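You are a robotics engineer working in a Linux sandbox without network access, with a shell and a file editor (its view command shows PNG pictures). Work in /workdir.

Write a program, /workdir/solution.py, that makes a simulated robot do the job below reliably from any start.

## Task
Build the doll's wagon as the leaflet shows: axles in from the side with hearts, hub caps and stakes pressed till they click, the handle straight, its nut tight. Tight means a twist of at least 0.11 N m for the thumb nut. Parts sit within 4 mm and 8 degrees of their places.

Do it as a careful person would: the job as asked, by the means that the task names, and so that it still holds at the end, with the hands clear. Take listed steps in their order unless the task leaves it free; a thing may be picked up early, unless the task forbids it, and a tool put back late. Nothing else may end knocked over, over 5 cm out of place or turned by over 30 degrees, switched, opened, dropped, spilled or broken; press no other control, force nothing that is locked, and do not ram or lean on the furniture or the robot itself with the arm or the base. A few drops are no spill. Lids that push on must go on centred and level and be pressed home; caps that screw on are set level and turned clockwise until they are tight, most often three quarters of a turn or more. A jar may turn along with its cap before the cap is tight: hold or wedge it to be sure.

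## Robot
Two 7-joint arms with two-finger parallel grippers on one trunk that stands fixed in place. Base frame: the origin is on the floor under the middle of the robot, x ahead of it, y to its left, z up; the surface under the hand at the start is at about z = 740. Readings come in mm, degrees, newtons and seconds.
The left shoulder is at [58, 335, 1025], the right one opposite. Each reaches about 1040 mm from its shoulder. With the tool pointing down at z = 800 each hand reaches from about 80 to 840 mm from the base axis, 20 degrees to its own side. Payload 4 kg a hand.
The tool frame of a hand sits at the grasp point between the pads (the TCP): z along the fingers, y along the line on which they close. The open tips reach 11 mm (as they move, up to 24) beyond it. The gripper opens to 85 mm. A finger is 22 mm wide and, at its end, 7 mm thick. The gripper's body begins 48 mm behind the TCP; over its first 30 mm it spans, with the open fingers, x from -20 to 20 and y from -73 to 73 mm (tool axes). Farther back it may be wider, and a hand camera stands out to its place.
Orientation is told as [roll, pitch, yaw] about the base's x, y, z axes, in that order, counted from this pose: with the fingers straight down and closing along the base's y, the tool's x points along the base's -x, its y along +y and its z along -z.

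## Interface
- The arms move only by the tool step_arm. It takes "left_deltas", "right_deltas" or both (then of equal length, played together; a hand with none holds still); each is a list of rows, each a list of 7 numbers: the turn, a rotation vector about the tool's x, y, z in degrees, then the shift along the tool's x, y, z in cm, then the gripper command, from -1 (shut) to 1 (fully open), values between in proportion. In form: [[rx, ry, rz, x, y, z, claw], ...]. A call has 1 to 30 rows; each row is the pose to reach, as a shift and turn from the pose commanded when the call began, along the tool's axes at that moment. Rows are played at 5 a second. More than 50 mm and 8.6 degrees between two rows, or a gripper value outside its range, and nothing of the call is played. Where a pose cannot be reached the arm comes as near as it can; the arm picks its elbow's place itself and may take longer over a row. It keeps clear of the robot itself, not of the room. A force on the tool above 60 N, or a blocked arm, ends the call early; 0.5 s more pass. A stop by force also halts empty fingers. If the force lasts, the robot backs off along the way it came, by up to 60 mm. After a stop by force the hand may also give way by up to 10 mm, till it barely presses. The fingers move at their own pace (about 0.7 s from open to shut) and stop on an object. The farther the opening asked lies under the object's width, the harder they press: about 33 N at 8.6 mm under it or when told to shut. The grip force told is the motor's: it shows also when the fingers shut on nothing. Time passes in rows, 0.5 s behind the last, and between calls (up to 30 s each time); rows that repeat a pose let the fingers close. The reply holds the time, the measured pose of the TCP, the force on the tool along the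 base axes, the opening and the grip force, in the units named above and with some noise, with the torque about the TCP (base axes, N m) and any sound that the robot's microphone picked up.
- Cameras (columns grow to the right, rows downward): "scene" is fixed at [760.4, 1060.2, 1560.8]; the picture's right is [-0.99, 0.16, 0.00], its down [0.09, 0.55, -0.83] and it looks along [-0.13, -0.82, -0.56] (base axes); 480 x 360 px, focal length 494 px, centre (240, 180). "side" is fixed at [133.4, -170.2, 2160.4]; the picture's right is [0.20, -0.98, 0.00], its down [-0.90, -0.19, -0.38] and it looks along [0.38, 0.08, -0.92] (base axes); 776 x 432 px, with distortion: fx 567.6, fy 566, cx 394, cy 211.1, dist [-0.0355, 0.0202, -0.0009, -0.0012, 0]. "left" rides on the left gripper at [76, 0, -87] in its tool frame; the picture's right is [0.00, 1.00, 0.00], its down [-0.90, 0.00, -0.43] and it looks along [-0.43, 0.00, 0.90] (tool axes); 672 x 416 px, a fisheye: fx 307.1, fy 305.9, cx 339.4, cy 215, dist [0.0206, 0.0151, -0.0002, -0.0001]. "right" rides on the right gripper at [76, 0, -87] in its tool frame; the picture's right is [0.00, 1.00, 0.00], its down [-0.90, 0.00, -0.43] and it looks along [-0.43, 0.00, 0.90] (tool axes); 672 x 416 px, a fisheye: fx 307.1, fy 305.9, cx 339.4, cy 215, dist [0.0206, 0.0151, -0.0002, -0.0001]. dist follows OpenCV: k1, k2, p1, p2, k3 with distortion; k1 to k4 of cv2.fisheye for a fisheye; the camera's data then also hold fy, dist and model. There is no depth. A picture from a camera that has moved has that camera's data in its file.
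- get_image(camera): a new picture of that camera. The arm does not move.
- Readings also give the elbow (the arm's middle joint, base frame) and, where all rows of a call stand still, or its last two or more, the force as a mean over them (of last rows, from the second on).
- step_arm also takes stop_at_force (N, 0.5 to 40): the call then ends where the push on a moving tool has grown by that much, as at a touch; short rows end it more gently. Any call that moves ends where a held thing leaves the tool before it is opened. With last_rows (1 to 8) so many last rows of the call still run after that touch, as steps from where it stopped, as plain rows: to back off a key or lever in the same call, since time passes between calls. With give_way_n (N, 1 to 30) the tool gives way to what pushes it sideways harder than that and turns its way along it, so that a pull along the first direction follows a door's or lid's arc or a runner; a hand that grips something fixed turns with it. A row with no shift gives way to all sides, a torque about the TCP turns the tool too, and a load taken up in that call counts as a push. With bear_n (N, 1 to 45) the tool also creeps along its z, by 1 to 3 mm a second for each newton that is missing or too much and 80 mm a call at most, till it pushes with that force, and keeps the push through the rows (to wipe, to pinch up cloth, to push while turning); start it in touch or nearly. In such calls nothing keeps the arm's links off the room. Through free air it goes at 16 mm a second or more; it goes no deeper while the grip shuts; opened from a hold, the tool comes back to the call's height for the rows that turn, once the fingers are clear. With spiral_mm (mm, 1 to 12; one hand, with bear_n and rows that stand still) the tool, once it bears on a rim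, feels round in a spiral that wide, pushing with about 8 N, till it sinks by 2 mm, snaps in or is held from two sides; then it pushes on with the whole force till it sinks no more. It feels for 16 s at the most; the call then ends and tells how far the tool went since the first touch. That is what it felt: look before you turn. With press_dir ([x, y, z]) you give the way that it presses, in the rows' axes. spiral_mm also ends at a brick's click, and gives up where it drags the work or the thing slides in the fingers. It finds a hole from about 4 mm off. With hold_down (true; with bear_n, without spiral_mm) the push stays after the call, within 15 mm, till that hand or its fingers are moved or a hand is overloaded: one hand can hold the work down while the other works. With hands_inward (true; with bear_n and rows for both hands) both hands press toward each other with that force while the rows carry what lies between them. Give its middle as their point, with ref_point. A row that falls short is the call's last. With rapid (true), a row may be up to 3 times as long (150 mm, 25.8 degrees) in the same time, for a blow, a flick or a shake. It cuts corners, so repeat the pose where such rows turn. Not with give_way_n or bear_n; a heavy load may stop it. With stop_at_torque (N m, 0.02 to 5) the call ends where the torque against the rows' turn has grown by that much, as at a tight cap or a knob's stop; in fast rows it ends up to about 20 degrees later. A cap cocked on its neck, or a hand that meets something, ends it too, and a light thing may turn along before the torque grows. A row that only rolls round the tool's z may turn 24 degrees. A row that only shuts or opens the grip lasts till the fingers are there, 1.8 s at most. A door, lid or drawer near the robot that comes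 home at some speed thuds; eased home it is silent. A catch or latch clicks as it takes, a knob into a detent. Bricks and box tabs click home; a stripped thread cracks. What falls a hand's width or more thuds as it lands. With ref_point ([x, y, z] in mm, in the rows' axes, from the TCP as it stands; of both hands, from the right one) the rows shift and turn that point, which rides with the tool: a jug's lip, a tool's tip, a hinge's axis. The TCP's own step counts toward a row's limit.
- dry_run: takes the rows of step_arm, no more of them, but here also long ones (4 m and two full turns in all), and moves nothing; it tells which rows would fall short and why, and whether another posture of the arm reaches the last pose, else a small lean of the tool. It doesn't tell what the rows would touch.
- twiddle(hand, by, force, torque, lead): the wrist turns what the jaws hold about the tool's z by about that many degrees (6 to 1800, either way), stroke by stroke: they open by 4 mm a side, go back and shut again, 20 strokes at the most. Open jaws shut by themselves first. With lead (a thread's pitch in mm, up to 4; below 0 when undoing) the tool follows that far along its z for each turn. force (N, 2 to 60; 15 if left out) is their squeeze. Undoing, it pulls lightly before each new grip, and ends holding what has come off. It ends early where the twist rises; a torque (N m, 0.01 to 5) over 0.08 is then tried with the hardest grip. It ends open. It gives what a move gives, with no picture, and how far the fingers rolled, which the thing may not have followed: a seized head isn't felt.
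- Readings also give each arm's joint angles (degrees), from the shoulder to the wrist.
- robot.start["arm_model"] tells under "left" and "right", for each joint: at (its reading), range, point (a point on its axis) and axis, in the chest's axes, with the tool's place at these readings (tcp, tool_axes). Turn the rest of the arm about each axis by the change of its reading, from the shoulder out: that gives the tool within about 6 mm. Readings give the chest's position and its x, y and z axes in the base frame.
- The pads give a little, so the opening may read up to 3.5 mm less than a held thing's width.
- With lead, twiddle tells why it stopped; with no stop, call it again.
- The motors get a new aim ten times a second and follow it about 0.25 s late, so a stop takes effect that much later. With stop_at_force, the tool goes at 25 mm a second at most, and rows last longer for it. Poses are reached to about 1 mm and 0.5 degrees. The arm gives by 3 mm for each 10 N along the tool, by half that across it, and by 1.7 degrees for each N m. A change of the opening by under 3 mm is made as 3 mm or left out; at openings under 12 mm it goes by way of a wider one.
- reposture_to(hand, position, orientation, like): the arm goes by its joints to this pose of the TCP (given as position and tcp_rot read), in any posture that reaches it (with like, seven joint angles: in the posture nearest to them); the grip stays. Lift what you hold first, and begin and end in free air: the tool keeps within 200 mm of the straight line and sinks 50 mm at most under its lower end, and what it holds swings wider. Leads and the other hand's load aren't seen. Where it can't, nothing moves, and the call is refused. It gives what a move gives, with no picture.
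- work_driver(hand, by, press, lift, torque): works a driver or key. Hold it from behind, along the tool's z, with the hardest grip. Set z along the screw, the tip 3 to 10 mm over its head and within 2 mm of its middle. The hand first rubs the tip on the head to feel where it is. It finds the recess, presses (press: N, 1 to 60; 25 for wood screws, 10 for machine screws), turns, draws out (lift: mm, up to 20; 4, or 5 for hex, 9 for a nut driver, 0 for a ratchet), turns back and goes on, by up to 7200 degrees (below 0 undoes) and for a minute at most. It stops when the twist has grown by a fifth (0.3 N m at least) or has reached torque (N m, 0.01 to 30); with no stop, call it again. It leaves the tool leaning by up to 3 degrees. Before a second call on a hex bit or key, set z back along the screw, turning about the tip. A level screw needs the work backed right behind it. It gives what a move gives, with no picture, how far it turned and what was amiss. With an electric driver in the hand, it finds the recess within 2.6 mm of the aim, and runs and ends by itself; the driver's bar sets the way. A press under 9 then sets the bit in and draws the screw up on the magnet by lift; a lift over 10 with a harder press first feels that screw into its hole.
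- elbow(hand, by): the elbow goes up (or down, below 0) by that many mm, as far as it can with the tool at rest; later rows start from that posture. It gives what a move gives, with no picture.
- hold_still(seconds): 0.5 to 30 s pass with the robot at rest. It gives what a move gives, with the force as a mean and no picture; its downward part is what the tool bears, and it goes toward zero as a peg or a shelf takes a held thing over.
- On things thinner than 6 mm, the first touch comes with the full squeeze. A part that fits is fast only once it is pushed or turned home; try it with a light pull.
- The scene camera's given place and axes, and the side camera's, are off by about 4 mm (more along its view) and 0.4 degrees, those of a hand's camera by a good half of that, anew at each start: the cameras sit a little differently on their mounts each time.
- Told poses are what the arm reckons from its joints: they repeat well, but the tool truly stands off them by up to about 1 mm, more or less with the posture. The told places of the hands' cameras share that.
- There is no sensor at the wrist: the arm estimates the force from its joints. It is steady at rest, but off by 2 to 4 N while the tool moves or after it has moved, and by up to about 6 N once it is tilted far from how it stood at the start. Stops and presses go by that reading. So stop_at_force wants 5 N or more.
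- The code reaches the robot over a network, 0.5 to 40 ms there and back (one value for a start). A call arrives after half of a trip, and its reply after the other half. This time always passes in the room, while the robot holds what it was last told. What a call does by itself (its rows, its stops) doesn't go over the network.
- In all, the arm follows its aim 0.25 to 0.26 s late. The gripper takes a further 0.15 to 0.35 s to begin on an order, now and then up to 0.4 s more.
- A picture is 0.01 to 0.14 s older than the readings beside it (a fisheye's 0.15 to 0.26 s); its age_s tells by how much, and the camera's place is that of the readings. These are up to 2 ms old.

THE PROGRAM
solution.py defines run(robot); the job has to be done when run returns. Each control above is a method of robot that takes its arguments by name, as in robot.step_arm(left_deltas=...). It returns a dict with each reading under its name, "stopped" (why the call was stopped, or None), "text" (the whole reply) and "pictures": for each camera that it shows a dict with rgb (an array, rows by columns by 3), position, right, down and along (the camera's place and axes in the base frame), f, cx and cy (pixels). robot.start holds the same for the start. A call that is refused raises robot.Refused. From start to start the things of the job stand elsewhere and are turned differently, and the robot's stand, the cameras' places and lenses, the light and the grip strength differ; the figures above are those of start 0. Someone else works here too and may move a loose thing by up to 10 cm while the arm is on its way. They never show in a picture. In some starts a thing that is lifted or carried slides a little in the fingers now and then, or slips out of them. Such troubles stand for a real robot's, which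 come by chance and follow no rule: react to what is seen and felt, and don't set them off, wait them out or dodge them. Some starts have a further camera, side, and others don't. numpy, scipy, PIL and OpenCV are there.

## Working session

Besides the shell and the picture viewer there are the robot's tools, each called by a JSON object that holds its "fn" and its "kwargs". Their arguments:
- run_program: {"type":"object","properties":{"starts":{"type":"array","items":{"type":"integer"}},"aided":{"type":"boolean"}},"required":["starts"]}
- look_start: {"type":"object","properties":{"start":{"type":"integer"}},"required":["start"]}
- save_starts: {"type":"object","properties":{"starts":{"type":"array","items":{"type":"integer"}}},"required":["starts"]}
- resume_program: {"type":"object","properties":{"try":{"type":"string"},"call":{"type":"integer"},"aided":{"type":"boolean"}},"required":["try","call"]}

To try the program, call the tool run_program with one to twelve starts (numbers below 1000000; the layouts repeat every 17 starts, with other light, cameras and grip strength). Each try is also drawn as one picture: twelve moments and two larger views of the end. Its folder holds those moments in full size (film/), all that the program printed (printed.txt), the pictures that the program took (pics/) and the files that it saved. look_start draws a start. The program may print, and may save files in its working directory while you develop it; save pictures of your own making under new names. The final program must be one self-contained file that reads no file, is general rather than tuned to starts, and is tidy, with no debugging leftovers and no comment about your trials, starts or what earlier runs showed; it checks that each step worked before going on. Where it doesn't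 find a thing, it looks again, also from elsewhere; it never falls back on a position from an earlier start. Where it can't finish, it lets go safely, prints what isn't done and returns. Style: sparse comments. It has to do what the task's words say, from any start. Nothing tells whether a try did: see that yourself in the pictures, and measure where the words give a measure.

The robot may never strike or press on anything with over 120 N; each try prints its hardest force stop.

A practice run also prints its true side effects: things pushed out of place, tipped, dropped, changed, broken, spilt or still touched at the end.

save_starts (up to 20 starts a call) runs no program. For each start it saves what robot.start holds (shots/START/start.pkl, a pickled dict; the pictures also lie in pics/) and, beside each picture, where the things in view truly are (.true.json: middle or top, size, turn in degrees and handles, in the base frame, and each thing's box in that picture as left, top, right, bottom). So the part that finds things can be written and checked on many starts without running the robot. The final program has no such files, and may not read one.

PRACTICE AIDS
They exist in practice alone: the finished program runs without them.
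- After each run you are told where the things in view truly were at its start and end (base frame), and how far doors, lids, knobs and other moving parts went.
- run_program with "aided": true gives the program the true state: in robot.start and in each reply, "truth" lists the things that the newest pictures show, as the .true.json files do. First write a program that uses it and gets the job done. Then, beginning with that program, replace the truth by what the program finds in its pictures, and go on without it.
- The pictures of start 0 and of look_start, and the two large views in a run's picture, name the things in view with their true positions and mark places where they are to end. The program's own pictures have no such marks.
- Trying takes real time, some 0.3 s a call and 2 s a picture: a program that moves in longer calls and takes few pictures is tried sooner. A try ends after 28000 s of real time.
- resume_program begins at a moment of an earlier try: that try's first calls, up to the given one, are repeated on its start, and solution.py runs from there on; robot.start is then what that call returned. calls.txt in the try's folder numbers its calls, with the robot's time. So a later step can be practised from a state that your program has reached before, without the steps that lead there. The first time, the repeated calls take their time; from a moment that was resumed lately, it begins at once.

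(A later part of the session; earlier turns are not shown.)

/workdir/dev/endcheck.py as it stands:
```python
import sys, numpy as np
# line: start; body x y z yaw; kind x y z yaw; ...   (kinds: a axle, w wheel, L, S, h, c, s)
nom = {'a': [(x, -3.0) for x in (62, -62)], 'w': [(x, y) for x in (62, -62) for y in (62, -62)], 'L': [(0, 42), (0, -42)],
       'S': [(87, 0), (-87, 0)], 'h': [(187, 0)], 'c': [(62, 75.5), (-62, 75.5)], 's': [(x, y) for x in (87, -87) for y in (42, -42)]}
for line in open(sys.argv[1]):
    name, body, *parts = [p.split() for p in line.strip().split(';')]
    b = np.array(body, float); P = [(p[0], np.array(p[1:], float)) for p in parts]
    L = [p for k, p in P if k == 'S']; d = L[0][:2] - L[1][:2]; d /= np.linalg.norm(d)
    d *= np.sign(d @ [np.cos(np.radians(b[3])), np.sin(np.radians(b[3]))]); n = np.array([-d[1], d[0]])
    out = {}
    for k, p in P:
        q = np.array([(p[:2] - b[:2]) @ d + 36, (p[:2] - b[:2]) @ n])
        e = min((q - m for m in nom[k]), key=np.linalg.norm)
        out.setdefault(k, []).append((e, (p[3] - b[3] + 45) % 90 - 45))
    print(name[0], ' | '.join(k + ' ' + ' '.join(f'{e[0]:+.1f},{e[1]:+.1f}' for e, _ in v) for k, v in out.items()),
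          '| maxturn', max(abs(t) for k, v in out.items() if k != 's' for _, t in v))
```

View /workdir/runs/067_start2096/film.png

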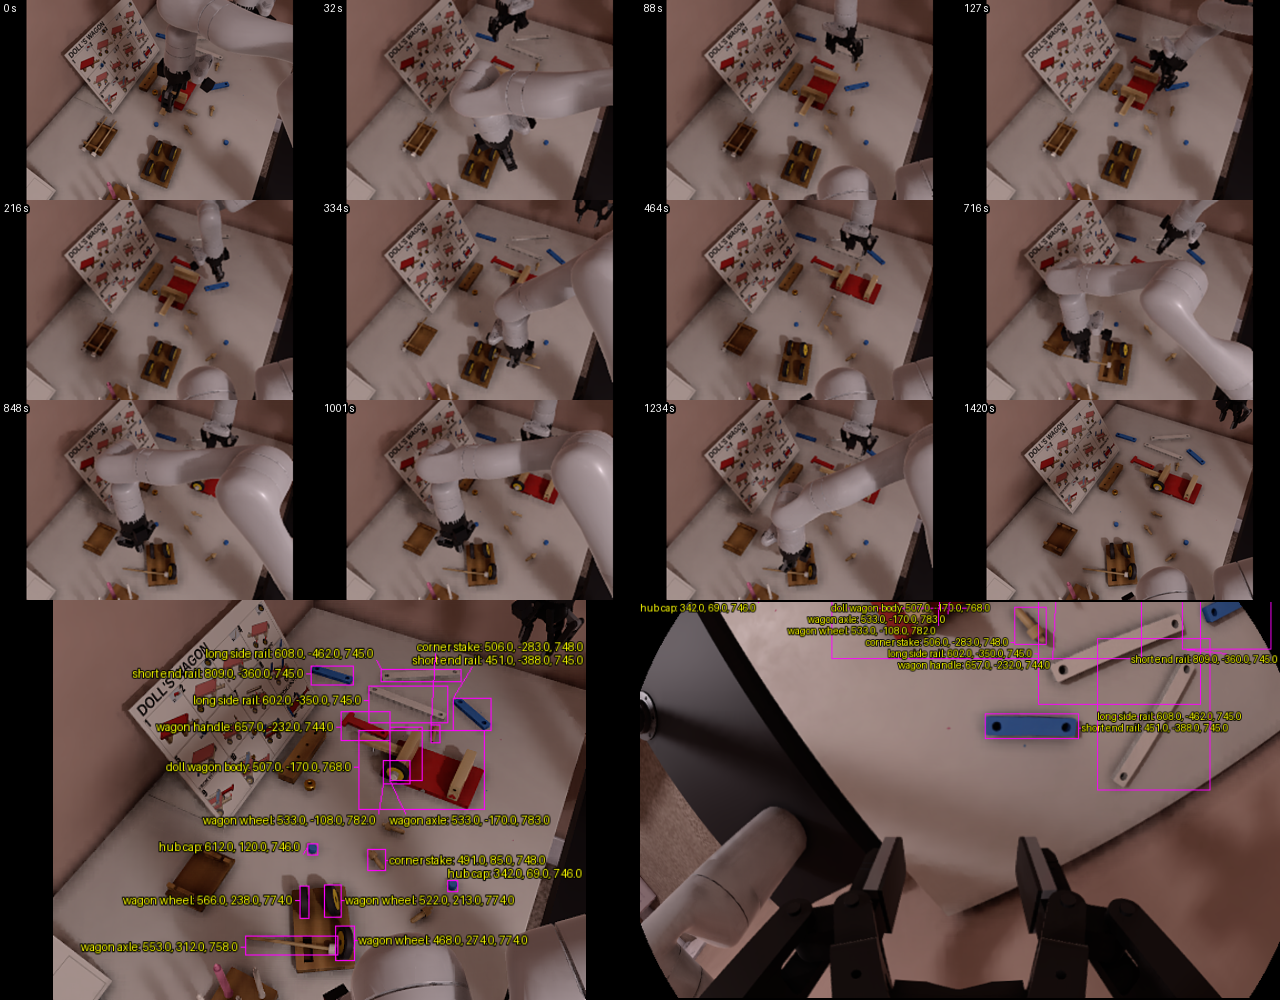

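```bash
cd /workdir && cat > dev/ends2.txt <<'E'
2087;512 -112 782 79;a 517 -87 767 79;w 432 -197 768 -101;w 555 -221 768 80;a 496 -209 767 -101;w 453 -75 768 -101;w 577 -99 768 79;L 545 -156 827 -101;S 489 -232 837 -11;L 465 -140 827 -101;S 521 -63 837 169;h 539 33 784 79;c 418 -194 767 79;c 440 -72 767 79
2089;491 -112 782 79;a 474 -208 767 79;w 533 -220 768 -101;w 558 -100 768 -102;a 497 -87 767 79;w 410 -196 768 -102;w 433 -74 768 -102;L 443 -140 827 78;S 467 -232 837 170;L 524 -155 827 -101;S 502 -63 837 -11;h 521 32 784 78;c 420 -71 767 -102;c 397 -193 767 79
2090;510 -94 782 81;a 497 -192 767 -99;w 433 -182 768 -99;w 558 -201 768 -98;a 516 -70 767 81;w 452 -59 768 -99;w 575 -79 768 81;L 545 -136 827 81;S 492 -215 837 -9;L 464 -123 827 -99;S 518 -44 837 171;h 532 51 784 81;c 438 -57 767 81;c 419 -180 767 -99
2091;490 -115 782 80;a 475 -212 767 80;w 536 -222 768 81;w 411 -201 768 -100;a 495 -90 767 80;w 556 -101 768 80;w 431 -79 768 -100;L 525 -158 827 80;S 469 -236 837 170;L 443 -143 827 80;S 500 -65 837 171;h 515 30 784 81;c 418 -77 767 -100;c 397 -199 767 -100
2092;513 -101 782 80;a 518 -76 767 80;w 433 -186 768 -101;w 558 -208 768 -100;a 497 -197 767 -100;w 578 -87 768 79;w 454 -64 768 -100;L 465 -128 827 -101;S 491 -221 837 170;L 547 -144 827 -100;S 522 -51 837 169;h 540 45 784 79;c 441 -61 767 -100;c 419 -183 767 80
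2093;515 -73 782 80;a 520 -48 767 80;w 581 -59 768 -100;w 436 -159 768 -100;a 500 -170 767 -100;w 561 -180 768 -99;w 456 -37 768 -100;L 550 -116 827 -99;S 523 -24 837 -9;L 468 -101 827 80;S 495 -195 837 170;h 539 72 784 80;c 423 -157 767 -99;c 443 -35 767 -100
2094;511 -99 782 80;a 517 -74 767 79;w 556 -206 768 80;w 431 -183 768 -101;a 494 -195 767 -101;w 577 -85 768 79;w 452 -61 768 -101;L 465 -126 827 80;S 521 -49 837 169;L 545 -142 827 80;S 490 -219 837 169;h 539 46 784 79;c 417 -181 767 -101;c 439 -59 767 -101
2095;491 -119 782 79;a 497 -94 767 79;w 410 -203 768 78;w 557 -106 768 -101;a 473 -215 767 79;w 433 -81 768 79;w 535 -227 768 80;L 443 -145 827 79;S 501 -69 837 169;L 525 -162 827 -101;S 467 -239 837 -11;h 519 26 784 79;c 396 -200 767 -101;c 419 -79 767 -101
E
python3 dev/endcheck.py dev/ends2.txt; cmp solution.py runs/067_start2096/solution.py && echo same
```

```text
2087 a -0.5,+2.7 -0.3,+0.7 | w -0.4,+0.8 -1.1,-0.5 -0.6,+2.9 -1.1,+0.6 | L -1.1,+1.4 -0.3,-1.0 | S +0.8,+0.3 -1.2,+0.3 | h -3.5,+0.4 | c -0.1,+1.6 -0.1,+2.7 | maxturn 1.0
2089 a +0.5,+0.2 -0.3,+2.2 | w +0.8,-1.0 -0.7,-1.2 -0.7,+0.3 -0.6,+2.5 | L -1.2,-0.7 +0.6,+1.0 | S +0.6,-0.8 -0.8,-0.8 | h -3.9,-0.2 | c -0.3,+2.3 -0.4,+0.1 | maxturn 1.0
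2090 a -0.8,+1.1 -1.4,+0.7 | w -0.6,+0.9 -0.6,-1.5 -0.1,+0.6 -1.4,-0.0 | L -0.3,+1.1 +0.4,-0.9 | S +0.7,-0.4 -0.4,-0.4 | h -4.3,+0.0 | c -0.2,+1.2 -0.7,+1.5 | maxturn 1.0
2091 a -0.1,+0.5 -0.5,+2.5 | w +0.9,-2.3 -0.7,+0.4 -0.5,-0.4 -1.1,+2.5 | L -0.1,-0.1 +0.1,-0.7 | S +0.2,-0.9 -0.0,-0.9 | h -3.9,+1.3 | c -1.5,+2.1 -1.2,+1.0 | maxturn 1.0
2092 a -0.5,+2.6 +0.7,+1.5 | w +0.0,+1.5 +0.8,-1.5 -0.6,+0.6 -0.2,+2.7 | L +0.8,+0.4 -0.2,+0.8 | S +1.0,+0.1 -0.2,+0.1 | h -2.5,-0.4 | c +0.4,+2.5 +0.5,+2.3 | maxturn 1.0
2093 a -0.5,+2.1 -0.1,+2.1 | w -1.5,-0.9 +0.4,+2.1 -0.2,-0.7 -0.0,+2.0 | L -0.8,+0.5 +0.8,-0.1 | S -1.4,+0.0 -0.6,+0.0 | h -4.0,-0.3 | c +0.2,+1.7 -0.1,+1.7 | maxturn 1.0
2094 a -0.3,+1.6 +0.5,+2.5 | w +0.8,-1.5 +1.0,+1.6 -0.4,-0.4 +0.8,+2.9 | L +1.2,-1.6 -0.2,+0.8 | S -0.0,-0.9 +1.2,-0.9 | h -3.3,-1.5 | c +0.5,+2.3 +0.4,+2.5 | maxturn 1.0
2095 a -0.3,+2.0 +0.3,+1.8 | w -0.3,+1.0 -0.3,-0.2 -0.1,+2.3 +0.7,-2.3 | L +1.1,-0.0 +0.5,+0.2 | S -0.0,+0.0 +0.6,+0.0 | h -3.3,+1.0 | c -0.1,+1.8 -0.9,+2.9 | maxturn 1.0
same
```

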